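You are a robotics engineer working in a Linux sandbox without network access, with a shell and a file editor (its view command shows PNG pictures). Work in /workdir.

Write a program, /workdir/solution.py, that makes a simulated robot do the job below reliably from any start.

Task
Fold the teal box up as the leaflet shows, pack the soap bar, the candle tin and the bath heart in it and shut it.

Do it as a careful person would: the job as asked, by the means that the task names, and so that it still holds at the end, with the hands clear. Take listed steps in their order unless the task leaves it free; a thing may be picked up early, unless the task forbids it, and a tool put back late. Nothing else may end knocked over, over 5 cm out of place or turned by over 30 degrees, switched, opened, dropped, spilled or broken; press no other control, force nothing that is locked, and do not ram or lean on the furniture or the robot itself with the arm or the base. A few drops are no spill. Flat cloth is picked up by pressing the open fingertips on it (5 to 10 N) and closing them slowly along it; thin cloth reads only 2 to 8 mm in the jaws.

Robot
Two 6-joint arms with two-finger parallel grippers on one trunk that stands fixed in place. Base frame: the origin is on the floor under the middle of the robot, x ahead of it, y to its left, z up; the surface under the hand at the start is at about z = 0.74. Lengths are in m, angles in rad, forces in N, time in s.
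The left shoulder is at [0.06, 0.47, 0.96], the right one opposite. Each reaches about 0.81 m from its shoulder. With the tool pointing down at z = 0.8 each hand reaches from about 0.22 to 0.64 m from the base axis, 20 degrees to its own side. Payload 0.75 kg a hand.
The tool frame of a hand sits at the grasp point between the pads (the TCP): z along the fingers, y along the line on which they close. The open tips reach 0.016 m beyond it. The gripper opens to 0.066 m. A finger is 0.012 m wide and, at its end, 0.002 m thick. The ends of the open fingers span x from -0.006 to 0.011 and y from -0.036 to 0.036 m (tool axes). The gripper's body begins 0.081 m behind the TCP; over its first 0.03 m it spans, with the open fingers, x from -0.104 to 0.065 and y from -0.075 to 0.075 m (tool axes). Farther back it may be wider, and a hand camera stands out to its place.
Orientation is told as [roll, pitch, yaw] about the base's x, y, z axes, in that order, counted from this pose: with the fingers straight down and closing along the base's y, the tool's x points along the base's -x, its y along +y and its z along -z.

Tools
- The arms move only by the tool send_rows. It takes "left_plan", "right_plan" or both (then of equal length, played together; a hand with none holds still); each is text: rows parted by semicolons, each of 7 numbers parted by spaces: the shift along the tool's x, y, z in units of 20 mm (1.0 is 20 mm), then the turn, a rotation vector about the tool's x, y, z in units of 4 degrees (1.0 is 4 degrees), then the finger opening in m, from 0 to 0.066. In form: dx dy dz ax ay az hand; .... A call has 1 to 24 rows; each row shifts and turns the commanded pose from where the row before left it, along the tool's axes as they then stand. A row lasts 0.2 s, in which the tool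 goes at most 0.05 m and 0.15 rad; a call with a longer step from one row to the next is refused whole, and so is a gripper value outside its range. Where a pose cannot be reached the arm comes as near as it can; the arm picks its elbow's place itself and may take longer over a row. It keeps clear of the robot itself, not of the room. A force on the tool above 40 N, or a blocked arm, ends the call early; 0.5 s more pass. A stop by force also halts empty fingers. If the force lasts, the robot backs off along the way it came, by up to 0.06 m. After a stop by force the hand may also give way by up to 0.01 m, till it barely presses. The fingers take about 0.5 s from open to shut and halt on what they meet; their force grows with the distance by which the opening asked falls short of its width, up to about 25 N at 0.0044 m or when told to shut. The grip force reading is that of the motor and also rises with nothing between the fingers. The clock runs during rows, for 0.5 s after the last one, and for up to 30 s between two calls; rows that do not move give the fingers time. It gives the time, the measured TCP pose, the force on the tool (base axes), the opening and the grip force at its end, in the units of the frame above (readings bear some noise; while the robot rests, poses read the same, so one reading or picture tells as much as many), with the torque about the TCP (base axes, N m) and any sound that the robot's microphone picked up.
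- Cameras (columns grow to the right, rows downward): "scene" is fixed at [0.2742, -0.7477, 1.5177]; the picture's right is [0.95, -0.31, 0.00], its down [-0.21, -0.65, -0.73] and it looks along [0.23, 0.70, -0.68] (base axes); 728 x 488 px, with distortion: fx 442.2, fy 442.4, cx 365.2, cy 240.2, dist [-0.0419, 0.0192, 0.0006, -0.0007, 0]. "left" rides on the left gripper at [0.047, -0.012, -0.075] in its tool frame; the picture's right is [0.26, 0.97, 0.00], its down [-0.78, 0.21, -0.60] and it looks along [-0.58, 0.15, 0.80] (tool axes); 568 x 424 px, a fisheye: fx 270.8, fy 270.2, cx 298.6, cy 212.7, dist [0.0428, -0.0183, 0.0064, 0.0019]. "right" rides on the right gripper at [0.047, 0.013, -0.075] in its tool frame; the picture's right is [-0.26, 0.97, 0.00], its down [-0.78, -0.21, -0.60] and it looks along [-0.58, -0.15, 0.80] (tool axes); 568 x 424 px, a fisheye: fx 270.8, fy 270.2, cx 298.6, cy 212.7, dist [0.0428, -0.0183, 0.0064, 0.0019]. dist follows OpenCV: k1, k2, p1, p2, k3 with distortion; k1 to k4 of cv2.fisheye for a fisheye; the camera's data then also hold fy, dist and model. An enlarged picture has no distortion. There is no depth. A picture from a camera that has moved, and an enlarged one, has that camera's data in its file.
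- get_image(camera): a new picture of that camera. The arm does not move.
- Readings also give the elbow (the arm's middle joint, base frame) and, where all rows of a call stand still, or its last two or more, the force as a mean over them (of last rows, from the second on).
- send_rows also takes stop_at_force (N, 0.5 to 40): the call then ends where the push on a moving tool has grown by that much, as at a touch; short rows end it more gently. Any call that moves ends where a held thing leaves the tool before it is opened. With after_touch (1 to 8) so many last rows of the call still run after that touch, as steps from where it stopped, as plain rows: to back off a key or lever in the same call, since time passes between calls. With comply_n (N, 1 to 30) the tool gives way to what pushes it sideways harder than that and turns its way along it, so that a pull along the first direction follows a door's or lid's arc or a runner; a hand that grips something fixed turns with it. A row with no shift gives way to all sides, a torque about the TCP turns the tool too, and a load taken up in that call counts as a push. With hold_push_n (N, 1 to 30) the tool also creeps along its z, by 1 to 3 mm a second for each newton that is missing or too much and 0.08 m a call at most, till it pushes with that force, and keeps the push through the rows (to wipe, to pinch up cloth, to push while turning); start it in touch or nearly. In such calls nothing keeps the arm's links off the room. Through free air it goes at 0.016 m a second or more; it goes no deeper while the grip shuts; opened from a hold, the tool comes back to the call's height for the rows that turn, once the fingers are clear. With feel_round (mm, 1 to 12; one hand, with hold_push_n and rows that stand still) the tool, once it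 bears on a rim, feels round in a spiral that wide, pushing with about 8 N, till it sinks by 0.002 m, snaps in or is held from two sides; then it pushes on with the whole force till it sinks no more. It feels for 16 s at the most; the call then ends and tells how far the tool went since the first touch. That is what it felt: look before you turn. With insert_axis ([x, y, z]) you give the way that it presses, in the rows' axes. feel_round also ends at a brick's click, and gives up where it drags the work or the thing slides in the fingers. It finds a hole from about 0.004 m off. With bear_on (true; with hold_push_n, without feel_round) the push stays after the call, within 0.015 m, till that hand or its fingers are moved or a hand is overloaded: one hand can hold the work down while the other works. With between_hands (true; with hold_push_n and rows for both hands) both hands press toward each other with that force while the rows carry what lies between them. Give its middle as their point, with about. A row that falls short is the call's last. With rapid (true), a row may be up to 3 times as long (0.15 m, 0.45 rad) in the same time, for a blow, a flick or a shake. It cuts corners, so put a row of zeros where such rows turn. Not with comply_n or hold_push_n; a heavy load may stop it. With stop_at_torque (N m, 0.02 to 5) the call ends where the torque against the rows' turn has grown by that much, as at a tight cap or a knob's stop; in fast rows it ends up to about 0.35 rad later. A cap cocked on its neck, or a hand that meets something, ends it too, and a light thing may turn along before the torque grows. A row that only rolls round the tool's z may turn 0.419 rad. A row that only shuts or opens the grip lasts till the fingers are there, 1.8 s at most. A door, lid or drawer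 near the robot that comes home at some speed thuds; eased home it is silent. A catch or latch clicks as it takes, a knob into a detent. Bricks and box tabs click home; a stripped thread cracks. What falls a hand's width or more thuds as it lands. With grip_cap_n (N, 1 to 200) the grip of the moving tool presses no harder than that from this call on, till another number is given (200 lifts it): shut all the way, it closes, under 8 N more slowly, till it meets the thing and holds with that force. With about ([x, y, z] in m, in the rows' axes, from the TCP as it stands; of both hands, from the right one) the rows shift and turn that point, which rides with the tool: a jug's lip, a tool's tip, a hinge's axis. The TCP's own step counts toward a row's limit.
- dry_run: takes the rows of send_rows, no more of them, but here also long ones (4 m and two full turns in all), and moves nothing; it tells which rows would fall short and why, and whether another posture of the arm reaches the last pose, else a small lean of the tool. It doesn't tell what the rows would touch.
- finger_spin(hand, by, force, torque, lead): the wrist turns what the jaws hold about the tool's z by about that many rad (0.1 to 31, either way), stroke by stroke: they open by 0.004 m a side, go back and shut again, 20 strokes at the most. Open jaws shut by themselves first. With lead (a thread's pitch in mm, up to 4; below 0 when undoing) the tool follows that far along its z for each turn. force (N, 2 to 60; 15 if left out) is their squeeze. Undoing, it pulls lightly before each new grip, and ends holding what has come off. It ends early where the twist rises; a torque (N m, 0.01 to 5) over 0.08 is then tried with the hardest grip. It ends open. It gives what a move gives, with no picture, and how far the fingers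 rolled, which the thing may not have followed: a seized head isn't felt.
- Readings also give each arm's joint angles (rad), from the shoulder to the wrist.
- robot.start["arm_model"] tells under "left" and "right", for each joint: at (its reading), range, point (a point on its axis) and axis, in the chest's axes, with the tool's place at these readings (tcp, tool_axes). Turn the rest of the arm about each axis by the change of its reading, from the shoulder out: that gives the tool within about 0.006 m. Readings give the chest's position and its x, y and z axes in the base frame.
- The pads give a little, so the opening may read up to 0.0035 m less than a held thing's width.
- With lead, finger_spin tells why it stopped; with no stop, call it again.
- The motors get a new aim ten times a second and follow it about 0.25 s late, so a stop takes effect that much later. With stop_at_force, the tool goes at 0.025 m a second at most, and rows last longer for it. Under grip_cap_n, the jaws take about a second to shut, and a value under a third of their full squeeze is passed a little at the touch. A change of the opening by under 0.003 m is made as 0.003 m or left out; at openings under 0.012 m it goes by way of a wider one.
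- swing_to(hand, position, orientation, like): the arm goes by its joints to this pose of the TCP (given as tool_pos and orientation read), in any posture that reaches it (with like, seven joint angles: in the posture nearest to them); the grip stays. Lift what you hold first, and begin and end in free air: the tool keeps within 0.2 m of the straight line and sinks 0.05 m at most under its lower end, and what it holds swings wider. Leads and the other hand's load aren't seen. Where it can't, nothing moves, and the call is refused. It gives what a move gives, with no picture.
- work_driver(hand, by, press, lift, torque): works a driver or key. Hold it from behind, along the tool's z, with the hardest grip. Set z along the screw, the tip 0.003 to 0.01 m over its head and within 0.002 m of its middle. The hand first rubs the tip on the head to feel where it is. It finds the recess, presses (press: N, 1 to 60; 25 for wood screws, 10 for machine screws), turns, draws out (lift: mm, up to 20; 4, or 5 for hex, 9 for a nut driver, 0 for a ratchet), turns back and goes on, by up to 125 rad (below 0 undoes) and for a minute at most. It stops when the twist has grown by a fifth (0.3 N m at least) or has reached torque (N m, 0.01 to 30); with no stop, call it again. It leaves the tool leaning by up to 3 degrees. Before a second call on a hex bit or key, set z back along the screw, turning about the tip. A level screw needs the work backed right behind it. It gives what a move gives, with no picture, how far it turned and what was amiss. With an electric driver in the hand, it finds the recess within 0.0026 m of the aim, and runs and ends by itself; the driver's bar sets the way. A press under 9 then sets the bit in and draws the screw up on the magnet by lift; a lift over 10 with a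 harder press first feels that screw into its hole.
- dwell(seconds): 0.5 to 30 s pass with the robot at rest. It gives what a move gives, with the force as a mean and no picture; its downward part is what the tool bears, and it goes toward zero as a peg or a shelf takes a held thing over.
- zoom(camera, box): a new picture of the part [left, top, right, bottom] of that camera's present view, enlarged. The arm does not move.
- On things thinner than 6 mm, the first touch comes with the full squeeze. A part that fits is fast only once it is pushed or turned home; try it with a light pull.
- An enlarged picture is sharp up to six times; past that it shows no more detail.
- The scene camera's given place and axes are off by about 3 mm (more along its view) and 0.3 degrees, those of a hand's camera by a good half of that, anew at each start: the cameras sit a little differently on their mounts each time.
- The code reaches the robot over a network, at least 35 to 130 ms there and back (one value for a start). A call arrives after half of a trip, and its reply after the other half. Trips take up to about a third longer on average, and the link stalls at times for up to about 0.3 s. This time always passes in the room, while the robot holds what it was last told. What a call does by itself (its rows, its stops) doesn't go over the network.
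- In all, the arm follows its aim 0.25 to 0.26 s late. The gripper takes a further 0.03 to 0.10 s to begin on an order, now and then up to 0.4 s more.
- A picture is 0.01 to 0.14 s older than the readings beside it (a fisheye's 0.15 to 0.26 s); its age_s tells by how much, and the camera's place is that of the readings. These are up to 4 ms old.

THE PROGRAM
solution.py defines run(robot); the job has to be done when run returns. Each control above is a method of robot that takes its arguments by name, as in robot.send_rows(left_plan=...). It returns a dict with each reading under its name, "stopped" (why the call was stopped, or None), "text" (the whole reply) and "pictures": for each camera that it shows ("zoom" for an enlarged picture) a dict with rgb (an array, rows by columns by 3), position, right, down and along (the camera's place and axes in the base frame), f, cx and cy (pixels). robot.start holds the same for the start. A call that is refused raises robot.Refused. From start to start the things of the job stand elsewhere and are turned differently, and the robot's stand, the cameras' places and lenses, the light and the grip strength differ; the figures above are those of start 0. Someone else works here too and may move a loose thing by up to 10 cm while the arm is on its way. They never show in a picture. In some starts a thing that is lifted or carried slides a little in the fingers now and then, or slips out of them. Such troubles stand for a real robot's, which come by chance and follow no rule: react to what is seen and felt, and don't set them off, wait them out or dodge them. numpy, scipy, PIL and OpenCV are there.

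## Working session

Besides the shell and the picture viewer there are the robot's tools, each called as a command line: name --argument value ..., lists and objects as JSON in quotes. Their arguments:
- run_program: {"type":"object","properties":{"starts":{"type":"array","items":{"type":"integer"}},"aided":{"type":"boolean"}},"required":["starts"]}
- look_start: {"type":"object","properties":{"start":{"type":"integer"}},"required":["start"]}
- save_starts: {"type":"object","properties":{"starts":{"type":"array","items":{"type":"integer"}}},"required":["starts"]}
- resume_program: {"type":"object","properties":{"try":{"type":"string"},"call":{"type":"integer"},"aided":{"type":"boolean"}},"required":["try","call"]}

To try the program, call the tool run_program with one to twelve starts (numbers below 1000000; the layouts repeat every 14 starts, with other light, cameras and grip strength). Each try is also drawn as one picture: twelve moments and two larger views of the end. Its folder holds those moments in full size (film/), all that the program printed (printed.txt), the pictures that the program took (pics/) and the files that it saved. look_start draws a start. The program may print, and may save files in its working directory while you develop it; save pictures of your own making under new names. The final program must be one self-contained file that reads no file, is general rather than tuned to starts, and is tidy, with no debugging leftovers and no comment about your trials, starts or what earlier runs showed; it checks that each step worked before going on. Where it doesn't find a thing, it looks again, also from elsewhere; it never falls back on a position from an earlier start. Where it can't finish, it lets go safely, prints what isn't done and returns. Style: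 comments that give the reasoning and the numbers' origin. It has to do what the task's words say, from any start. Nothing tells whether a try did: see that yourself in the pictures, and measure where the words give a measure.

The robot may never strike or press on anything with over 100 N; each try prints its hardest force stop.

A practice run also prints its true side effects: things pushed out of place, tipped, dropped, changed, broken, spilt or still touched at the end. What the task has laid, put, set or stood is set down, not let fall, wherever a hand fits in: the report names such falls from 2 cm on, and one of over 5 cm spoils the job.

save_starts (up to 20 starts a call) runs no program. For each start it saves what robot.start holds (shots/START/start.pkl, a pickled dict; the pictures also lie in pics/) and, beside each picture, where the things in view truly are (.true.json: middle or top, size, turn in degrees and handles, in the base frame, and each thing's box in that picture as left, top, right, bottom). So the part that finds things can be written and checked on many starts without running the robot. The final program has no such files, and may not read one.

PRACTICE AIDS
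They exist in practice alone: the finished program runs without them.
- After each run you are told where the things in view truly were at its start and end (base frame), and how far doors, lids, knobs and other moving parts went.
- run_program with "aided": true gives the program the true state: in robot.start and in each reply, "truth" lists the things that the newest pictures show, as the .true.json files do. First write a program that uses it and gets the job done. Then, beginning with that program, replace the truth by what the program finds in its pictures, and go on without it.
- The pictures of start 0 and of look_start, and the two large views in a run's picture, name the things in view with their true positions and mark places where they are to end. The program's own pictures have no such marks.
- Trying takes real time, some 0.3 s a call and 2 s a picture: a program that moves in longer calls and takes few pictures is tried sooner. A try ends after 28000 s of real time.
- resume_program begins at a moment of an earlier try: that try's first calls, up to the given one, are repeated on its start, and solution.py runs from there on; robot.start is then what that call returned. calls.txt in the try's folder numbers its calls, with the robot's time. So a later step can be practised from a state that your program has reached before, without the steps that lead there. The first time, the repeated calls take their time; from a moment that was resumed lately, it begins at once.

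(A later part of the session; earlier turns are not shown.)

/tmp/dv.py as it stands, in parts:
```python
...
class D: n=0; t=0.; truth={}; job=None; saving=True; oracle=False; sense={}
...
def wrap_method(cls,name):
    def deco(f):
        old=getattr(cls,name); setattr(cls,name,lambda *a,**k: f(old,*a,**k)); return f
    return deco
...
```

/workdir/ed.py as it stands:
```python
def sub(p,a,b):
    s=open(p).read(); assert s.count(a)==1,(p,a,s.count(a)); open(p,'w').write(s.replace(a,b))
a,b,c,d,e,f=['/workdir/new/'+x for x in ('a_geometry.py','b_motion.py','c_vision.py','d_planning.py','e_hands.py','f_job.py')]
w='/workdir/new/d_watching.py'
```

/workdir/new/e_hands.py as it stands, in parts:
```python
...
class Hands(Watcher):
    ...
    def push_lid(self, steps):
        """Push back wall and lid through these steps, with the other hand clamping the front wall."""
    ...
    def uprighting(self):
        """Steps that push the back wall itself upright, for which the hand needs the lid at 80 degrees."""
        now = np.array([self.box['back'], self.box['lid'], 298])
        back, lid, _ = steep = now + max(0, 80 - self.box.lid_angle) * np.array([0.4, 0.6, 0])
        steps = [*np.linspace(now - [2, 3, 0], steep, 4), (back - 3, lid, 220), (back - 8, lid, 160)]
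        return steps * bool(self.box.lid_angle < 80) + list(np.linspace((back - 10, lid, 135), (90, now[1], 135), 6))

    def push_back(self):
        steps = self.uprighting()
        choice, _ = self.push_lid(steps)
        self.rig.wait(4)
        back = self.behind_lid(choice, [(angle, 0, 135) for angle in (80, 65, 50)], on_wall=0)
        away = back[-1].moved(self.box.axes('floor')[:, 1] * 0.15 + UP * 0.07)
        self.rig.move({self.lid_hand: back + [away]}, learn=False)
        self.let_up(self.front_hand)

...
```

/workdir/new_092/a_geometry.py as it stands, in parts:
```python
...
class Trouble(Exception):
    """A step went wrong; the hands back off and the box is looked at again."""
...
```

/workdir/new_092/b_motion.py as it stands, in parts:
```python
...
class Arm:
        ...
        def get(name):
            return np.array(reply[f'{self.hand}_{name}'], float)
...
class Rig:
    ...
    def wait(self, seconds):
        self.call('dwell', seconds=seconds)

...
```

```bash
cd /workdir && cat new/f_job.py
```

```text
# ---------------------------------------------------------------- the job

INWARD = {'R': -1, 'L': 1}     # along u, from each side of the box


class Place(NamedTuple):
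    """Where the box has to lie for a step."""
    station: float = PUSHED_OUT
    v: float = 0               # the part of it that counts
    inward: float = 0.03       # how much nearer to the robot that may be than at the station
    slack: float = 0.03        # and how far off otherwise


class Step(NamedTuple):
    name: str
    place: Place
    done: object
    action: object
    will_do: object = None     # a lesser result that is accepted when trying again does not help


class Job(Hands):
    def __init__(self, rig):
        super().__init__(rig)
        self.finished = []
        self.count = Counter()

    # ------------------------------------------------------------ making room

    def preparation(self, step):
        """What has to be done before a step can be, if anything."""
        if self.fallen and self.fallen not in self.packed and self.troubles > 1:
            return self.lay_flat, self.fallen
        if len(self.gifts) < len(GIFTS):
            return self.find_gifts,
        station, v, inward, slack = step.place
        goal = self.stations[station]
        goal[2] = self.box.pose[2] + wrap(goal[2] - self.box.pose[2])
        outward = np.clip(self.from_leaflet(self.box.placed(goal).corners()).min() - 0.01, 0.01, slack)
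        x, y, _ = self.box.at('floor', 0, v) - self.box.placed(goal).at('floor', 0, v)
        shift = not (-inward < x < outward and abs(y) < 1.5 * slack and abs(goal[2] - self.box.pose[2]) < 6 * slack)
        if not step.name.startswith('pack'):
            boxes = [self.box.placed(pose) for pose in np.linspace(self.box.pose, goal, 4 if shift else 1)]
            boxes.append(self.box.placed(goal))
            for name in GIFTS:
                if name not in self.packed and self.in_the_way(name, self.gifts[name].point, boxes):
                    return self.carry, name, self.free_spot(name, boxes)
        if shift:
            return (self.shift_tray if self.locked else self.slide), goal
        return None

    # ------------------------------------------------------------ the steps

    def lies_flat(self, name):
        # From above, a few degrees are hard to tell from fifteen, so there the jaws' feeling counts too.
        return self.lifted[name] < 3 and self.box[name] < (12 if self.lifted[name] else 40)

    def fold_side(self, side, pry_at):
        name, rest = 'side' + side, 93
        if self.lies_flat(name):
            self.pry(self.lid_hand, name, pry_at)
        else:
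            # A crease keeps about 0.6 of its fold, so one that has come out short is taken that much further.
            more = (rest - self.box[name]) / 0.6 if self.box[name] > rest - 30 else 0
            spots = [('floor', 45 * INWARD[side], v) for v in (-20, -50)]
            self.sweep(name, [20, 40], spots, min(142 + more, 150), rest)

    def fold_front(self):
        if sum(self.box[name] for name in FRONT) < (7 if self.lifted['top'] else 40):
            self.pry(self.front_hand, 'top', [0], roll=44)
        elif self.front_stands() and self.pressed < self.rolled:
            self.press_wall()
        else:
            self.roll_front()

    def front_stands(self):
        """Loose, the creases spring back by far more than these bounds; but friction may hold them for a while."""
        return self.box['front'] > 80 and self.box['top'] + self.box['inner'] > 125

    def front_locked(self, clicked):
        if clicked and self.front_stands():
            self.locked, self.box = True, self.box.folded(LOCKED)
        return self.locked

    def back_is_up(self, least):
        return self.box['back'] > least and self.box.lid_angle > least + 5

    def fold_back(self):
        if self.box.lid_angle < 8 and self.lies_flat('flap'):
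            self.pry(self.lid_hand, 'flap', [0, 30, -30])
        elif self.box.lid_angle > 10 and self.box['back'] < min(15, self.box['lid']):
            self.pull_back()
        elif self.lid_is_limp():
            self.push_back()
        else:
            self.raise_back()

    def fold_wing(self, side):
        # Coming in a little from the side, the fingers keep off the flap.
        name, leans = 'wing' + side, INWARD[side] * np.array([20, 25, 15, 10])
        if self.box[name] < 50:
            self.bend(name, (-110 * INWARD[side], 279), leans, 135, 72, 2)
        else:
            self.squeeze(name, leans, 170 if self.count['fold the ' + name] < 3 else 176)

    def is_square(self, name, least):
        """Short of square, a wing lands on the side wall; and as it cannot keep over 100 degrees, more is misread."""
        return least <= self.box[name] < 108

    def fold_flap(self):
        # It is bent no more than it must be, as only its spring against the front wall holds the lid.
        more = min(15, (64 - self.box['flap']) / 0.6) if self.box['flap'] > 34 else 0
        self.bend('flap', FLAP_GRIP, UPRIGHT_FIRST, 123 + more, 64, 0.5)

    def spot(self, name):
        u, v = GIFTS[name].spot
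        return self.box.at('floor', u * self.near, v, 1.5)

    def pack(self, name):
        if self.in_tray(name):     # but not in its place; there may be no room for the jaws round it
            self.drag(name, self.spot(name))
        else:
            self.carry(name, self.spot(name), self.box.axes('floor')[:, 0 if GIFTS[name].across else 1])

    def is_packed(self, name, spare=0):
        if name in self.gifts:
            spot, (low, high) = self.box.local(self.gifts[name].point), np.reshape(GIFTS[name].bounds, (2, 2)).T
            if (np.abs(spot * [self.near, 1] - (low + high) / 2) < (high - low) / 2 + spare).all():
                self.packed[name] = spot
        return name in self.packed

    def wing_is_out(self):
        return min(self.box['wingL'], self.box['wingR']) < 45

    def is_shut(self, within):
        return self.box.lid_angle > 180 - within and not self.wing_is_out()

    def shut_lid(self):
        if self.wing_is_out() or self.box.lid_angle < 20:
            raise Stuck('the lid or a wing has been bent back')
        if self.box.lid_angle > 168:     # down to this angle the flap stays in the box
            self.press_home()
        else:
            self.shut()

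    def steps(self):
        """The leaflet's steps in its order: side walls, ears, front wall, back wall, wings and flap, lid."""
        def crease(name, place, least, *action):
            return Step('fold the ' + name, place, lambda: self.box[name] >= least, partial(*action),
                        lambda: self.box[name] >= least - 12)

        near, far = ('R', 'L')[::self.near]
        roomy, by_lid = Place(inward=0.045, slack=0.045), Place(v=240, inward=0.04, slack=0.045)
        # Prying a panel on the robot's side takes the gripper's body to within 2 cm of the base plate.
        steps = [crease('side' + far, Place(DRAWN_IN, 60, slack=0.014), 85, self.fold_side, far, [60, 40, 75]),
                 crease('side' + near, Place(v=60, inward=0.006), 85, self.fold_side, near, [20, 50, 75])]
        for name in (end + side for end in ('back ear', 'front ear') for side in (far, near)):
            steps.append(crease(name, Place(), 78, self.fold_ear, name))
        steps.append(Step('roll the front wall', Place(), lambda: self.front_locked(self.rig.clicks), self.fold_front,
                          lambda: self.front_locked(self.pressed >= 3)))
        steps.append(Step('raise the back wall', Place(v=240, slack=0.035), partial(self.back_is_up, 27),
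                          self.fold_back, partial(self.back_is_up, 17)))
        # The wings come before the flap, which would stand in the fingers' way.
        for name in ('wing' + far, 'wing' + near):
            steps.append(Step('fold the ' + name, by_lid, partial(self.is_square, name, 86),
                              partial(self.fold_wing, name[-1]), partial(self.is_square, name, 82)))
        steps.append(crease('flap', by_lid, 48, self.fold_flap))
        steps += [Step('pack the ' + name, roomy, partial(self.is_packed, name), partial(self.pack, name),
                       partial(self.is_packed, name, 6)) for name in GIFTS]
        steps.append(Step('shut the lid', roomy, partial(self.is_shut, 3.5), self.shut_lid, partial(self.is_shut, 7)))
        return steps

    def back_off(self, ahead=0.):
        """Drop every push, let go of the card and draw the hands back along their fingers."""
        loose = {hand: arm.tool().opened(min(OPEN, arm.width + 0.01) if arm.width > 0.001 else 0)
                 for hand, arm in self.arms.items()}
        self.rig.move(loose, rest=2, learn=False, cap=FULL)
        low = {hand: self.arms[hand].nearest_to(pose.moved(-pose.R[:, 2] * 0.06 + [ahead, 0, 0.02]))
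               for hand, pose in loose.items() if pose.p[2] < 0.98}
        if low:
            self.rig.move(low, learn=False)

    def attempt(self, action, *arguments):
        """Do one operation and look at what came of it."""
        # A hand that the robot's guard holds at the base plate gets clear only by going ahead.
        for action, arguments in [(action, arguments)] + [(self.back_off, [x]) for x in (0, 0.04, -0.03, 0.08)]:
            try:
                action(*arguments)
                self.alarms *= action == self.back_off
                return self.look()
            except Trouble as trouble:
                print(f'Backing off: {trouble}.')
                self.troubles += 1
                self.wary += 0.006 * ('out of reach' in str(trouble))
        raise Stuck('the hands cannot get clear')

    def work(self):
        start = self.rig.robot.start['pictures']
        views = [View(name, start[name], self.arms.get(name)) for name in ('scene', *HANDS)]
        for _ in range(3):
            if self.lid_hand is None:
                self.attempt(self.calibrate, views)
                views = []
        if self.lid_hand is None:
            raise Stuck('the flat blank was not found')
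        self.carry_on()

    def carry_on(self):
        steps = self.steps()
        while len(self.finished) < len(steps):
            step = steps[len(self.finished)]
            if self.locked and self.box['front'] < 70:     # taken for locked without a click, it has sprung open
                self.locked = False
                del self.finished[self.finished.index('roll the front wall'):]
            elif step.done() or self.count[step.name] >= 4 and step.will_do and step.will_do():
                self.finished.append(step.name)
                self.wary = 0.
            else:
                first = self.preparation(step)
                self.count[(step.name, 'preparing') if first else step.name] += 1
                if self.count[step.name] > 12 or self.count[step.name, 'preparing'] > 16:
                    raise Stuck(f'could not {step.name}')
                self.attempt(*(first or [step.action]))


def run(robot):
    job = Job(Rig(robot))
    try:
        job.work()
        print('The box is folded, packed and shut.')
    except Stuck as reason:
        print(f'Giving up: {reason}.')
        try:
            job.back_off()
            job.park()
        except Trouble as trouble:
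            print(f'The hands stay where they are: {trouble}.')
        print('Not done:', ', '.join(step.name for step in job.steps()[len(job.finished):]))
```

```bash
cd /workdir && ls -lt exp | head -20; cat build2.py; cat exp/k3.py; ls runs | tail -60 | tr '\n' ' '
```

```text
total 124
-rw-r--r-- 1 agent agent  206 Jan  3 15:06 k3.py
-rw-r--r-- 1 agent agent  228 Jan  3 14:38 k2.py
-rw-r--r-- 1 agent agent  148 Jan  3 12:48 k4.py
-rw-r--r-- 1 agent agent  659 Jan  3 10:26 k1.py
-rw-r--r-- 1 agent agent  161 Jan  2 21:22 h3.py
-rw-r--r-- 1 agent agent 1733 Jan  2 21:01 h2.py
-rw-r--r-- 1 agent agent 2110 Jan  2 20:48 h1.py
-rw-r--r-- 1 agent agent 2371 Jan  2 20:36 g6.py
-rw-r--r-- 1 agent agent 1548 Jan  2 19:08 g5.py
-rw-r--r-- 1 agent agent 1188 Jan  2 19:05 g4.py
-rw-r--r-- 1 agent agent 1939 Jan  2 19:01 g3.py
-rw-r--r-- 1 agent agent 1868 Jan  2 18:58 g2.py
-rw-r--r-- 1 agent agent  392 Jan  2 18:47 g1.py
-rw-r--r-- 1 agent agent  189 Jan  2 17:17 f5.py
-rw-r--r-- 1 agent agent 1064 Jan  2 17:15 f8.py
-rw-r--r-- 1 agent agent  759 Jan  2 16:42 f6.py
-rw-r--r-- 1 agent agent 1292 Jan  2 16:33 f7.py
-rw-r--r-- 1 agent agent  622 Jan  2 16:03 f4.py
-rw-r--r-- 1 agent agent 1079 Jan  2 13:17 f2.py
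"""build2.py [final] [cp=FILE] [stop=STEP] [extra=FILE]"""
import sys,base64,glob
a=dict(x.split('=') if '=' in x else (x,1) for x in sys.argv[1:])
s='\n\n'.join(open(f).read().strip('\n')+'\n' for f in sorted(glob.glob('/workdir/new/[a-f]_*.py')))
if 'final' not in a:
    s+=open('/workdir/dev2.py').read()+'STATE=%r\nSTOP=%r\n'%([base64.b64encode(open(x,'rb').read()) for x in a['cp'].split(',')] if 'cp' in a else None,a.get('stop'))
    if 'extra' in a: s+=open(a['extra']).read()
compile(s,'solution.py','exec'); open(a.get('out','/workdir/solution.py'),'w').write(s)
@wrap_method(Job,'attempt')
def _(old,self,action,*a):
    if self.count['shut the lid']>2 or self.count['raise the back wall']>7: raise SystemExit
    old(self,action,*a)
def patch(job): job.count.clear()
081_start139 081_start140 081_start141 081_start142 081_start144 081_start145 081_start146 081_start147 081_start148 081_start185 081_start193 082_start129 083_start129 084_start129 085_start200 085_start201 085_start202 085_start203 085_start204 085_start205 085_start206 085_start207 085_start208 085_start209 085_start210 085_start213 086_start213 087_start208 088_start207 089_start200 090_start200 091_start211 091_start212 091_start214 091_start215 091_start216 091_start217 091_start218 091_start219 091_start220 091_start221 091_start222 091_start227 092_start223 092_start224 092_start225 092_start226 092_start228 092_start229 092_start230 092_start231 092_start232 092_start233 092_start234 092_start235 093_start235 094_start235 095_start235 096_start235 097_start235 
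```

```bash
cd /workdir && grep -l "shut the lid" runs/0[6-9]*/printed.txt | while read f; do n=$(grep -c "shut the lid" $f); echo "$f $n"; done | awk '$2>2' | tail -20; tail -30 runs/097*/printed.txt
```

```text
done
```

```bash
cd /workdir && cat dev2.py; ls runs/097_start235 runs/091_start211 | head -80
```

```text
# ======== development hooks (not part of the final program)
import base64, sys, os, pickle, types, time, traceback, zlib
np.set_printoptions(precision=1, suppress=True, linewidth=220)
NAMES={'teal box':'floor','teal box lid':'lid','teal box inner wall':'inner','teal box back wall':'back','teal box front wall':'front','teal box wall top':'top','teal box right side':'sideR','teal box left side':'sideL','teal box right lid wing':'wingR','teal box left lid wing':'wingL','teal box right front ear':'front earR','teal box left front ear':'front earL','teal box right back ear':'back earR','teal box left back ear':'back earL','teal box lid flap':'flap'}
_mod=types.ModuleType('solmod'); sys.modules['solmod']=_mod
for _c in (Pose,Box,Chain,Row,Arm,Rig,Find,Leaflet,Job,View,Sighting,Place): _c.__module__='solmod'; setattr(_mod,_c.__name__,_c)
class D: n=0; t=0.; truth={}; job=None; saving=True; oracle=False; sense={}
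def log(*a,f='log.txt'):
    s=' '.join(str(x) for x in a)+'\n'
    open(f,'a').write(s)
    if f=='log.txt': open('moves.txt','a').write('== '+s)
def short(n): return n.replace('front ear','fe').replace('back ear','be').replace('side','s').replace('wing','w')
def who(k=2):
    fr=sys._getframe(k); return '%s:%d'%(fr.f_code.co_name,fr.f_lineno)
def print(*a): log('PRINT #%d'%D.n,*a); __builtins__['print'](*a) if isinstance(__builtins__,dict) else __builtins__.print(*a)
def wrap_method(cls,name):
    def deco(f):
        old=getattr(cls,name); setattr(cls,name,lambda *a,**k: f(old,*a,**k)); return f
    return deco
@wrap_method(Rig,'call')
def _(old,self,tool,**k):
    class Spy:
        Refused=self.robot.Refused
        def __getattr__(s,name):
            def f(**kk):
                D.n+=1; r=getattr(rb,name)(**kk); D.t=r.get('time',D.t); D.reply=r
                D.truth.update({t['name']:dict(t,n=D.n) for t in r.get('truth') or [] if 'pictures' in r and r['pictures']})
                D.now={NAMES[t['name']]:t['now'] for t in r.get('truth') or [] if 'now' in t and t['name'] in NAMES}
                for line in r['text'].split('\n'):
                    if line.startswith('heard'): log('   #%d'%D.n,line[:110],f='moves.txt' if 'click' in line else 'log.txt')
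                if 'command' in r['text'] and not r.get('stopped'): log('   #%d text:'%D.n,[l[:260] for l in r['text'].split('\n') if 'command' in l])
                if r.get('stopped'): log('   #%d stop:'%D.n,r['stopped'][:130],f='moves.txt')
                return r
            return f
    rb=self.robot; self.robot=Spy()
    try: return old(self,tool,**k)
    finally: self.robot=rb
@wrap_method(Rig,'move')
def _(old,self,paths,*a,**k):
    w=who(3)
    try: old(self,paths,*a,**k)
    finally:
        s=''
        for h in paths:
            arm=self.arms[h]; b=D.job.box; tip=arm.tip()
            s+=' | %s uvz %s err %s F %s w %.1f sq %.0f'%(h[0],np.r_[b.local(tip),(tip[2]-TABLE)*1000].round().astype(int),((arm.tool().p-arm.goal().p)*1000).round().astype(int),arm.force.round().astype(int),arm.width*1000,arm.squeeze)
        log('#%d %s'%(D.n,w)+s,*['%s %.0f'%(short(n),D.now[n]) for n in D.job.expected if n in D.now],f='moves.txt')
@wrap_method(Rig,'picture')
def _(old,self,name):
    v=old(self,name); v.n=D.n
    if D.saving:
        p=D.reply['pictures'][name]
        pickle.dump(dict(pic=dict(p,rgb=cv2.imencode('.png',p['rgb'])[1]),name=name,camera=tuple(v.camera[:2]),q=getattr(v,'q',None),lens=getattr(v,'lens',None),truth=D.reply.get('truth'),box=(D.job.box.pose,D.job.box.angles),leaflet=D.job.leaflet,width=self.arms[name].width if name!='scene' else 0,by=who(4)),open('v%04d_%s.pkl'%(D.n,name[0]),'wb'))
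    return v
def tight(job,hand,path,*a,**k):
    m=job.margins(hand,path,*a,**k); return ' '.join('%s=%.2f'%(n.replace(' ','_'),x) for n,x in m.items() if x<0.35),min(m.values())
@wrap_method(Planner,'best')
def _(old,self,hand,options,*a,**k):
    c=old(self,hand,options,*a,**k); o=[x for x in options if x.choice is c][0]; s,m=tight(self,hand,o.path,*a,**k)
    if s: log('   plan',who(3),hand[0],s,f='log.txt' if m<0.1 else 'moves.txt')
    return c
@wrap_method(Planner,'best_pair')
def _(old,self,hand,options,helpers,box=None,touch=(),helper_touch=()):
    a,b=old(self,hand,options,helpers,box,touch,helper_touch); A=[x for x in options if x.choice is a][0]; B=[x for x in helpers if x.choice is b][0]
    for h,o,t,av in ((hand,A,touch,B.path),(other(hand),B,helper_touch,None)):
        s,m=tight(self,h,o.path,box,t,av)
        if s: log('   plan',who(3),h[0],s,f='log.txt' if m<0.1 else 'moves.txt')
    return a,b
@wrap_method(Hands,'plan_carry')
def _(old,self,name,*a):
    r=old(self,name,*a); s,m=tight(self,r[1],r[2:],touch=(name,),avoid=[self.arms[other(r[1])].goal()])
    if s and who(3).startswith('carry'): log('   plan',who(3),r[1][0],s,f='log.txt' if m<0.1 else 'moves.txt')
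    return r
@wrap_method(Planner,'route')
def _(old,self,goals,held=0.):
    lack,legs=old(self,goals,held)
    if lack>0.002 or len(legs)>1: log('   route',who(4),'lack %.1f legs %d'%(lack*1000,len(legs)),f='log.txt' if lack>0.004 else 'moves.txt')
    return lack,legs
@wrap_method(Hands,'drag')
def _(old,self,name,spot): log('   drag',name,self.gifts[name].point[:2]*1000,spot[:2]*1000); old(self,name,spot)
_wrongness=wrongness
def wrongness(views,box,*a):
    w=0. if D.oracle else _wrongness(views,box,*a); c=who()
    if not c.startswith('badness'): log('   #%d wrongness %.3f'%(D.n,w),who(3),f='log.txt' if w>0.008 else 'moves.txt')
    return w
@wrap_method(Job,'track')
def _(old,self,*a):
    box,w=old(self,*a); D.wrong=w
    if w>0.025: log('   #%d track wrong %.3f'%(D.n,w))
    return box,w
def truth_of_box(box,T):
    N={NAMES[n]:t for n,t in T.items() if n in NAMES}; B=box.folded({n:t['now'] for n,t in N.items() if 'now' in t})
    names=[n for n in N if not n.startswith('wing')]
    if len(names)<3: return None,N
    mid=lambda n:(PANELS[n].outline.min(0)+PANELS[n].outline.max(0))*500
    A=np.array([B.local(B.at(n,*mid(n)[:2]))/1000 for n in names]); Bt=np.array([N[n]['centre'][:2] for n in names])
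    a,b=A-A.mean(0),Bt-Bt.mean(0); yaw=np.arctan2((a[:,0]*b[:,1]-a[:,1]*b[:,0]).sum(),(a*b).sum())
    return B.placed(np.r_[Bt.mean(0)-turn(UP*yaw)[:2,:2]@A.mean(0),yaw]),N
def gifts_line(job,T):
    return ' '.join('%s(%.0f,%.0f)%s'%(n.split()[0],*f.point[:2]*1000,'e%.0f'%(1000*np.linalg.norm(f.point[:2]-T[n]['centre'][:2])) if n in T else '') for n,f in job.gifts.items())
@wrap_method(Job,'look')
def _(old,self):
    ex=dict(self.expected); before=self.box; n0=D.n; D.wrong=0; old(self)
    T={k:t for k,t in D.truth.items() if t['n']>n0}; B,N=truth_of_box(self.box,T); b=self.box
    s='  look #%d %.0fs (%.0f,%.0f,%.1f) w%.3f'%(D.n,D.t,*b.pose[:2]*1000,np.degrees(b.pose[2]),D.wrong)
    if B: s+=' e(%.0f,%.0f,%.1f)'%(*(b.pose-B.pose)[:2]*1000,np.degrees(wrap(b.pose[2]-B.pose[2])))
    for n in PANELS:
        if n in ex or abs(b[n]-before[n])>6 or (B and abs(b[n]-B[n])>7 and not (self.locked and n in LOCKED)): s+=' %s %.0f'%(short(n),b[n])+('/%.0f'%B[n] if B and n in N else '')
    key={n:f.point for n,f in self.gifts.items()}
    if key.keys()!=D.sense.keys() or any(np.linalg.norm(key[n]-D.sense[n])>0.012 for n in key) or any(n in T and np.linalg.norm(key[n][:2]-T[n]['centre'][:2])>0.012 for n in key): s+=' '+gifts_line(self,T); D.sense=key
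    log(s)
@wrap_method(Job,'attempt')
def _(old,self,action,*a):
    if D.saving and self.lid_hand:
        rb=self.rig.robot; self.rig.robot=None; t=self.table; self.table=(t/CELL).clip(0,255).astype(np.uint8)
        open('cp%04d.pkl'%D.n,'wb').write(zlib.compress(pickle.dumps((self,D.n)))); self.rig.robot=rb; self.table=t
    log('#%d'%D.n,self.steps()[len(self.finished)].name if self.lid_hand else '',getattr(action,'__name__','').replace('<lambda>',''),*[x if isinstance(x,str) else x*[1000,1000,57.3] for x in a if isinstance(x,(str,np.ndarray))])
    c=time.process_time(); old(self,action,*a)
    log('   cpu %.1f'%(time.process_time()-c),f='moves.txt')
    if STOP and STOP in self.finished+[self.steps()[len(self.finished)].name]*bool(self.steps()[len(self.finished)].done()): raise SystemExit
@wrap_method(Job,'calibrate')
def _(old,self,views):
    old(self,views)
    if D.oracle: return
    for h,a in self.arms.items(): log('  ',h,'off',np.degrees(a.offset),'mount',a.mount[:3]*1000,np.degrees(a.mount[3:]),f='moves.txt')
    log('   leaflet',self.leaflet and '%.0f,%.0f,%.0f'%(*self.leaflet.foot[:2]*1000,compass(self.leaflet.axes[:,0])-90))
_adjust=adjust
def adjust(rig,s):
    b,m=_adjust(rig,s); log('   adjust',len(s),[x.support for x in s],m,f='moves.txt'); return b,m
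@wrap_method(Job,'__init__')
def _(old,self,rig): old(self,rig); D.job=self
_run=run
def run(robot):
    D.now={}
    try:
        if STATE:
            job,D.n=min((pickle.loads(zlib.decompress(base64.b64decode(x))) for x in STATE),key=lambda x: sum(np.abs(a.reading.p-robot.start[h+'_tool_pos']).sum() for h,a in x[0].arms.items())); job.rig.robot=robot; job.table=job.table.astype(np.float32)*CELL; D.job=job
            if 'patch' in globals(): patch(job)
            try: job.carry_on(); print('done')
            except Stuck as e: print('stuck',e)
        else: _run(robot)
    except SystemExit: log('stopped on purpose')
    except Exception: log(traceback.format_exc())
    log('end #%d %.0f s'%(D.n,D.t),dict((k,v) for k,v in D.job.count.items() if v>2))
runs/091_start211:
calls.txt
cp0027.pkl
cp0041.pkl
cp0060.pkl
cp0077.pkl
cp0089.pkl
cp0099.pkl
cp0111.pkl
cp0123.pkl
cp0135.pkl
cp0151.pkl
cp0161.pkl
cp0171.pkl
cp0183.pkl
cp0199.pkl
cp0214.pkl
cp0229.pkl
cp0244.pkl
cp0259.pkl
cp0272.pkl
cp0285.pkl
cp0329.pkl
cp0337.pkl
cp0350.pkl
cp0368.pkl
cp0385.pkl
cp0401.pkl
cp0419.pkl
cp0434.pkl
cp0452.pkl
cp0471.pkl
cp0492.pkl
cp0510.pkl
film
film.png
log.txt
moves.txt
pics
printed.txt
solution.py
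v0003_s.pkl
v0004_l.pkl
v0005_r.pkl
v0007_l.pkl
v0008_r.pkl
v0010_l.pkl
v0011_r.pkl
v0013_l.pkl
v0014_r.pkl
v0016_l.pkl
v0017_r.pkl
v0020_l.pkl
v0021_r.pkl
v0023_l.pkl
v0024_r.pkl
v0026_l.pkl
v0027_r.pkl
v0030_r.pkl
v0040_l.pkl
v0041_r.pkl
v0044_r.pkl
v0056_r.pkl
v0059_l.pkl
v0060_r.pkl
v0062_l.pkl
v0074_l.pkl
v0076_l.pkl
v0077_r.pkl
v0080_l.pkl
v0088_l.pkl
v0089_r.pkl
v0091_l.pkl
v0098_l.pkl
v0099_r.pkl
v0101_r.pkl
v0110_l.pkl
v0111_r.pkl
v0113_r.pkl
v0122_l.pkl
```

```bash
cd /workdir && for f in runs/0[5-9]*/log.txt; do n=$(grep -c "shut the lid shut_lid" $f); [ "$n" -ge 2 ] && echo "$f $n $(grep -A8 'shut the lid shut_lid' $f | grep 'look' | sed 's/.*e(/e(/' | cut -c1-70 | tr '\n' '|')"; done | tail -30; echo; cat runs/097_start235/log.txt; cat exp/k1.py exp/k4.py exp/k2.py
```

```text
runs/096_start235/log.txt 12 e(357,-40)e5 bath(375,-101)e8|e(-5,3,0.4) back 25/20 lid 29/34|e(354,-157)e6 bath(371,-219)e10|e(346,10)e6 bath(369,-50)e9|e(366,-106)e6 bath(389,-165)e10|e(344,8)e7 bath(369,-51)e10|e(-4,3,0.1) back 0 lid 6/5 flap 406/52 beL 117/92|e(-5,3,0.3) back -0 lid 8/5 flap 411/52 beL 115/92|e(-4,3,0.3) back -2 lid 9/5 flap 413/52 beL 114/92|e(-5,3,0.3) back 1 lid 6/5 flap 415/52 beL 113/92|e(-4,3,0.2) back 1 lid 6/5 flap 414/52 beL 111/92|e(-5,3,0.3) back 3 lid 4/6 flap 416/52 beL 110/92|e(-4,3,0.2) back 2 lid 5/6 flap 416/52 beL 109/92|e(-5,3,0.2) back 3 lid 4/6 flap 416/52 beL 107/92|

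#303 raise the back wall fold_back
  look #321 868s (386,-31,1.6) w0.001 e(-5,2,0.1) back 18/16 lid 23/25 flap 20/20 candle(583,-305)e6 soap(325,567)e7 bath(580,375)e11
#321 raise the back wall fold_back
  look #337 916s (384,-33,1.4) w0.001 e(-5,3,0.2) back 45/41 lid 23/28
#337 fold the wingR 
  look #355 960s (383,-35,1.3) w0.002 e(-5,3,0.4) flap -5/-3 wR 72/73
#355 fold the wingR 
  look #370 999s (378,-38,1.2) w0.001 e(-5,3,0.4) wR 95/95
#370 fold the wingL 
  look #388 1042s (379,-39,0.9) w0.005 e(-5,3,0.3) flap -8/-3 wL 76/74
#388 fold the wingL 
  look #403 1080s (379,-39,0.5) w0.001 e(-5,3,0.2) back 49/40 lid 19/28 wL 97/95
#403 fold the flap 
   plan reach_in:1893 l bent_wrist=0.12 box=-0.62
  look #421 1122s (378,-40,0.3) w0.005 e(-5,3,0.3) flap 71/63 wL 89/86
#421 pack the soap bar 
   route set_down:2187 lack 15.7 legs 2
  look #442 1159s (370,-39,4.8) w0.001 e(-5,3,0.8) flap 73/63 candle(583,-304)e6 bath(578,375)e14 soap(404,-14)e6
#442 pack the candle tin 
  look #462 1198s (371,-39,4.4) w0.002 e(-5,3,0.5) flap 72/63 bath(580,375)e11 soap(405,-14)e6 candle(327,-17)e6
#462 pack the bath heart 
  look #484 1240s (371,-39,4.6) w0.001 e(-5,3,0.6) back 49/42 lid 19/26 flap 73/63 soap(405,-14)e6 candle(327,-18)e6 bath(357,-76)e9
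#484 shut the lid shut_lid
  look #515 1310s (371,-42,4.0) w0.000 e(-5,2,0.3) back 88/88 lid 89/93 flap 88/87
PRINT #515 done
end #515 1310 s {}
@wrap_method(Rig,'wait')
def _(old,self,seconds):
    old(self,seconds)
    if D.job.locked and not D.job.packed:
        now={}
        for c in ('scene',D.job.front_hand,D.job.lid_hand): self.picture(c); now.update(D.now)
        log('   held #%d'%D.n,' '.join('%s %.0f'%(short(n),now[n]) for n in ('back','lid','flap','wingL','wingR') if n in now),'F',self.arms[D.job.lid_hand].force,'w %.1f'%(self.arms[D.job.lid_hand].width*1000))
@wrap_method(Job,'attempt')
def _(old,self,action,*a):
    if max([v for k,v in self.count.items() if 'wing' in str(k) or 'flap' in str(k)]+[self.count['raise the back wall']-1])>5: raise SystemExit
    old(self,action,*a)
def run(robot):
    s=robot.start; print(np.degrees(s['left_joint angles']).round(), s['left_tool_pos'], np.degrees(s['left_orientation']).round())
def patch(job):
    for a in job.arms.values(): a.read(job.rig.robot.start); a.halt(OPEN)
    job.expected={'front':90,'top':85,'inner':95}; job.rig.clicks=2; job.look()
    log('ears',job.box['back earL'],job.box['back earR'])
```

```bash
cd /workdir && cat > /tmp/e.py <<'EOF'
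from ed import *
sub(e, """    def push_back(self):
        steps = self.uprighting()
        choice, _ = self.push_lid(steps)
        self.rig.wait(4)
""", """    def push_back(self):
        \"\"\"Push the back wall upright, but do not hold it there: with the lid bent too, that would leave it too steep.\"\"\"
        choice, _ = self.push_lid(self.uprighting())
""")
EOF
PYTHONPATH=.:$PYTHONPATH python3 /tmp/e.py; awk 'length>120' new/*.py; python3 build2.py cp=runs/095_start235/cp0303.pkl extra=exp/k3.py
```

```text
        """Push the back wall upright, but do not hold it there: with the lid bent too, that would leave it too steep."""
```

resume_program --try "095_start235" --call 349 --aided true

```text
start 235: the program ran to its end; ended at 1300 s after 213 calls; force stops 0; side effects: none; picture: runs/098_start235/film.png
truly, at the start (base frame, m): teal box middle [0.44, -0.056, 0.741], turned -7.0 degrees; soap bar middle [0.328, 0.366, 0.752], turned -107.0 degrees; teal box inside top [0.441, -0.054, 0.743], turned -7.0 degrees; candle tin middle [0.587, -0.309, 0.753], turned 100.0 degrees; bath heart middle [0.482, 0.382, 0.751], turned 118.0 degrees; teal box left lid wing middle [0.369, 0.188, 0.741], turned to 0.0 degrees (shut 90.0, open 0.0); teal box left side middle [0.329, -0.042, 0.741], turned to 0.0 degrees (shut 90.0, open 0.0); teal box lid middle [0.469, 0.171, 0.741], turned to 0.0 degrees (shut 90.0, open 0.0); teal box left front ear middle [0.314, -0.159, 0.741], turned to -0.0 degrees (shut 90.0, open 0.0); teal box lid flap middle [0.483, 0.278, 0.741], turned to 0.0 degrees (shut 90.0, open 0.0); teal box left back ear middle [0.344, 0.074, 0.741], turned to 0.0 degrees (shut 90.0, open 0.0); teal box front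 wall middle [0.426, -0.172, 0.741], turned to -0.0 degrees (shut 90.0, open 0.0); teal box back wall middle [0.455, 0.06, 0.741], turned to -0.0 degrees (shut 90.0, open 0.0); teal box wall top middle [0.422, -0.201, 0.741], turned to -0.0 degrees (shut 90.0, open 0.0); teal box inner wall middle [0.418, -0.229, 0.741], turned to 0.0 degrees (shut 90.0, open 0.0); teal box right lid wing middle [0.571, 0.162, 0.741], turned to 0.0 degrees (shut 90.0, open 0.0)
truly, at the end (base frame, m): teal box wall top middle [0.384, -0.134, 0.792], turned to 94.0 degrees (shut 90.0, open 0.0); teal box front wall middle [0.384, -0.138, 0.767], turned to 89.5 degrees (shut 90.0, open 0.0); teal box lid flap middle [0.384, -0.126, 0.77], turned to 86.7 degrees (shut 90.0, open 0.0); teal box inner wall middle [0.384, -0.13, 0.767], turned to 85.2 degrees (shut 90.0, open 0.0); teal box lid middle [0.386, -0.039, 0.792], turned to 93.0 degrees (shut 90.0, open 0.0); teal box left lid wing middle [0.303, -0.04, 0.772], turned to 89.1 degrees (shut 90.0, open 0.0); teal box left side middle [0.299, -0.044, 0.767], turned to 89.8 degrees (shut 90.0, open 0.0); teal box right side middle [0.472, -0.047, 0.767], turned to 90.2 degrees (shut 90.0, open 0.0); teal box back wall middle [0.387, 0.047, 0.767], turned to 87.6 degrees (shut 90.0, open 0.0)
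truly, parts that move: teal box left lid wing turns from 90 (shut) to 0 (open) degrees: 0 at the start, 0 to 157.4 on the way, 89.1 at the end; teal box left side turns from 90 (shut) to 0 (open) degrees: 0 at the start, 0 to 89.8 on the way, 89.8 at the end; teal box lid turns from 90 (shut) to 0 (open) degrees: 0 at the start, 0 to 93 on the way, 93 at the end; teal box left front ear turns from 90 (shut) to 0 (open) degrees: -0 at the start, -0 to 89.6 on the way, 89.6 at the end; teal box lid flap turns from 90 (shut) to 0 (open) degrees: 0 at the start, -22.2 to 120.4 on the way, 86.7 at the end; teal box left back ear turns from 90 (shut) to 0 (open) degrees: 0 at the start, 0 to 92.6 on the way, 89.8 at the end; teal box front wall turns from 90 (shut) to 0 (open) degrees: -0 at the start, -0 to 90.5 on the way, 89.5 at the end; teal box back wall turns from 90 (shut) to 0 (open) degrees: -0 at the start, -0 to 90.6 on the way, 87.6 at the end
done
```

```bash
cd /workdir && cat runs/098_start235/log.txt; grep -n "shut the lid" runs/091_start21[124]/log.txt; tail -3 runs/091_start211/calls.txt; sed -n 1,5p runs/091_start211/calls.txt; ls *.py | tr '\n' ' '
```

```text
#303 raise the back wall fold_back
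  look #321 867s (386,-30,1.8) w0.001 e(-5,3,0.1) back 18/16 lid 23/25 flap 20/20 candle(584,-305)e6 soap(325,567)e7 bath(580,375)e11
#321 raise the back wall fold_back
  look #336 908s (385,-32,1.4) w0.002 e(-5,1,0.3) back 38 lid 22/27
#336 fold the wingR 
  look #354 950s (384,-34,1.4) w0.002 e(-5,3,0.3) flap -4/-3 wR 74/74
#354 fold the wingR 
  look #370 991s (383,-34,2.0) w0.002 e(-5,1,0.4) wR 92/91
#370 fold the wingL 
  look #390 1038s (383,-34,1.5) w0.002 e(-5,3,-0.1) flap -3/-3 wL 73/74
#390 fold the wingL 
  look #405 1074s (383,-36,-0.4) w0.003 e(-5,1,0.3) wL 91/89
#405 fold the flap 
   plan reach_in:1893 l straight_wrist=0.00 bent_wrist=-0.05
  look #423 1116s (381,-40,-0.8) w0.001 e(-5,3,0.2) flap 66/65
#423 pack the soap bar 
  look #443 1150s (381,-39,-0.7) w0.004 e(-5,3,0.3) candle(583,-304)e6 bath(579,375)e12 soap(406,-12)e7
#443 pack the candle tin 
  look #463 1189s (381,-40,-0.7) w0.003 e(-5,0,0.3) bath(580,375)e11 soap(406,-13)e6 candle(341,-16)e5
#463 pack the bath heart 
  look #485 1230s (381,-40,-0.7) w0.000 e(-5,1,0.3) soap(406,-13)e7 candle(341,-15)e6 bath(364,-75)e10
#485 shut the lid shut_lid
  look #516 1300s (381,-43,-0.9) w0.000 e(-5,3,0.1) back 88/88 lid 89/93 flap 88/87
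PRINT #516 done
end #516 1300 s {}
runs/091_start211/log.txt:68:#510 shut the lid shut_lid
runs/091_start212/log.txt:55:#428 shut the lid shut_lid
runs/091_start214/log.txt:65:#511 shut the lid shut_lid
537 1206.9 s send_rows
538 1207.1 s get_image
539 1207.5 s get_image
1 5.0 s send_rows
2 8.2 s send_rows
3 8.4 s get_image
4 8.6 s get_image
5 8.8 s get_image
an1.py an2.py an3.py an4.py build.py build2.py dev2.py ed.py ends.py fake.py fake2.py final_081.py final_092.py fing.py flatfit.py hinges.py lay.py lay2.py lib.py lib2.py lint.py mont.py ortho.py r1.py r2.py r3.py r4.py sheet.py solution.py t1.py t10.py t11.py t12.py t13.py t14.py t15.py t16.py t17.py t18.py t19.py t2.py t20.py t21.py t22.py t23.py t24.py t25.py t26.py t27.py t28.py t29.py t3.py t30.py t31.py t32.py t33.py t34.py t4.py t5.py t6.py t7.py t8.py t9.py t_find.py t_pry.py t_pry2.py t_soap.py t_soap2.py t_wr.py tr.py tt.py view2.py vv.py x1.py x2.py x3.py x_pry.py 
```

```bash
cd /workdir && cat > /tmp/e.py <<'EOF'
from ed import *
sub(e, '''"""Push the back wall upright, but do not hold it there: with the lid bent too, that would leave it too steep."""''',
 '''"""Push the back wall upright, only briefly: if it kept more, the bent lid would stand in the hands' way."""''')
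EOF
PYTHONPATH=.:$PYTHONPATH python3 /tmp/e.py; awk 'length>120' new/*.py
cat > exp/k5.py <<'EOF'
@wrap_method(Rig,'move')
def _(old,self,paths,*a,**k):
    old(self,paths,*a,**k)
    if k.get('speed')==0.04 and k.get('rest')==3 and D.job.count['shut the lid']==1: raise Trouble('interrupted for a test')
@wrap_method(Job,'attempt')
def _(old,self,action,*a):
    if self.count['shut the lid']>4: raise SystemExit
    old(self,action,*a)
def patch(job): job.count.clear()
EOF
python3 build2.py cp=runs/091_start211/cp0510.pkl,runs/091_start212/cp0428.pkl extra=exp/k5.py
```

```text
(no output)
```

resume_program --try "091_start211" --call 510 --aided true

```text
start 211: the program ran to its end; ended at 1275 s after 65 calls; force stops 0; side effects: none; picture: runs/099_start211/film.png
truly, at the start (base frame, m): teal box middle [0.387, 0.161, 0.741], turned -168.0 degrees; soap bar middle [0.552, 0.415, 0.752], turned 126.0 degrees; teal box inside top [0.387, 0.16, 0.743], turned -168.0 degrees; candle tin middle [0.442, -0.313, 0.753], turned 90.0 degrees; bath heart middle [0.461, 0.416, 0.751], turned -27.0 degrees; teal box right back ear middle [0.302, 0.024, 0.741], turned to 0.0 degrees (shut 90.0, open 0.0); teal box right lid wing middle [0.337, -0.088, 0.741], turned to 0.0 degrees (shut 90.0, open 0.0); teal box right side middle [0.277, 0.138, 0.741], turned to 0.0 degrees (shut 90.0, open 0.0); teal box back wall middle [0.412, 0.047, 0.741], turned to -0.0 degrees (shut 90.0, open 0.0); teal box inner wall middle [0.35, 0.332, 0.741], turned to 0.0 degrees (shut 90.0, open 0.0); teal box wall top middle [0.356, 0.304, 0.741], turned to -0.0 degrees (shut 90.0, open 0.0); teal box lid middle [0.436, -0.063, 0.741], turned to 0.0 degrees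 (shut 90.0, open 0.0); teal box front wall middle [0.362, 0.276, 0.741], turned to -0.0 degrees (shut 90.0, open 0.0); teal box left front ear middle [0.471, 0.3, 0.741], turned to -0.0 degrees (shut 90.0, open 0.0); teal box right front ear middle [0.253, 0.252, 0.741], turned to -0.0 degrees (shut 90.0, open 0.0); teal box left back ear middle [0.521, 0.071, 0.741], turned to 0.0 degrees (shut 90.0, open 0.0)
truly, at the end (base frame, m): teal box wall top middle [0.387, 0.115, 0.792], turned to 93.9 degrees (shut 90.0, open 0.0); teal box front wall middle [0.388, 0.118, 0.767], turned to 89.5 degrees (shut 90.0, open 0.0); teal box lid flap middle [0.387, 0.107, 0.77], turned to 86.8 degrees (shut 90.0, open 0.0); teal box inner wall middle [0.387, 0.111, 0.767], turned to 85.3 degrees (shut 90.0, open 0.0); teal box lid middle [0.386, 0.019, 0.792], turned to 92.9 degrees (shut 90.0, open 0.0); teal box right side middle [0.299, 0.028, 0.767], turned to 89.7 degrees (shut 90.0, open 0.0); teal box left side middle [0.472, 0.025, 0.767], turned to 89.7 degrees (shut 90.0, open 0.0); teal box back wall middle [0.384, -0.066, 0.767], turned to 87.7 degrees (shut 90.0, open 0.0); leaflet middle [0.739, 0.031, 0.873], turned -78.0 degrees
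truly, parts that move: teal box right back ear turns from 90 (shut) to 0 (open) degrees: 0 at the start, -60.4 to 172 on the way, 90.7 at the end; teal box right lid wing turns from 90 (shut) to 0 (open) degrees: 0 at the start, 0 to 164.7 on the way, 94 at the end; teal box right side turns from 90 (shut) to 0 (open) degrees: 0 at the start, 0 to 155.4 on the way, 89.7 at the end; teal box back wall turns from 90 (shut) to 0 (open) degrees: -0 at the start, -0.1 to 90.6 on the way, 87.7 at the end; teal box inner wall turns from 90 (shut) to 0 (open) degrees: 0 at the start, 0 to 108.3 on the way, 85.3 at the end; teal box wall top turns from 90 (shut) to 0 (open) degrees: -0 at the start, -0.4 to 93.9 on the way, 93.9 at the end; teal box lid turns from 90 (shut) to 0 (open) degrees: 0 at the start, -0.1 to 92.9 on the way, 92.9 at the end; teal box front wall turns from 90 (shut) to 0 (open) degrees: -0 at the start, -0.1 to 91.1 on the way, 89.5 at the end
Backing off: interrupted for a test.
Backing off: the box is not where it was.
Backing off: the box is not where it was.
done
```

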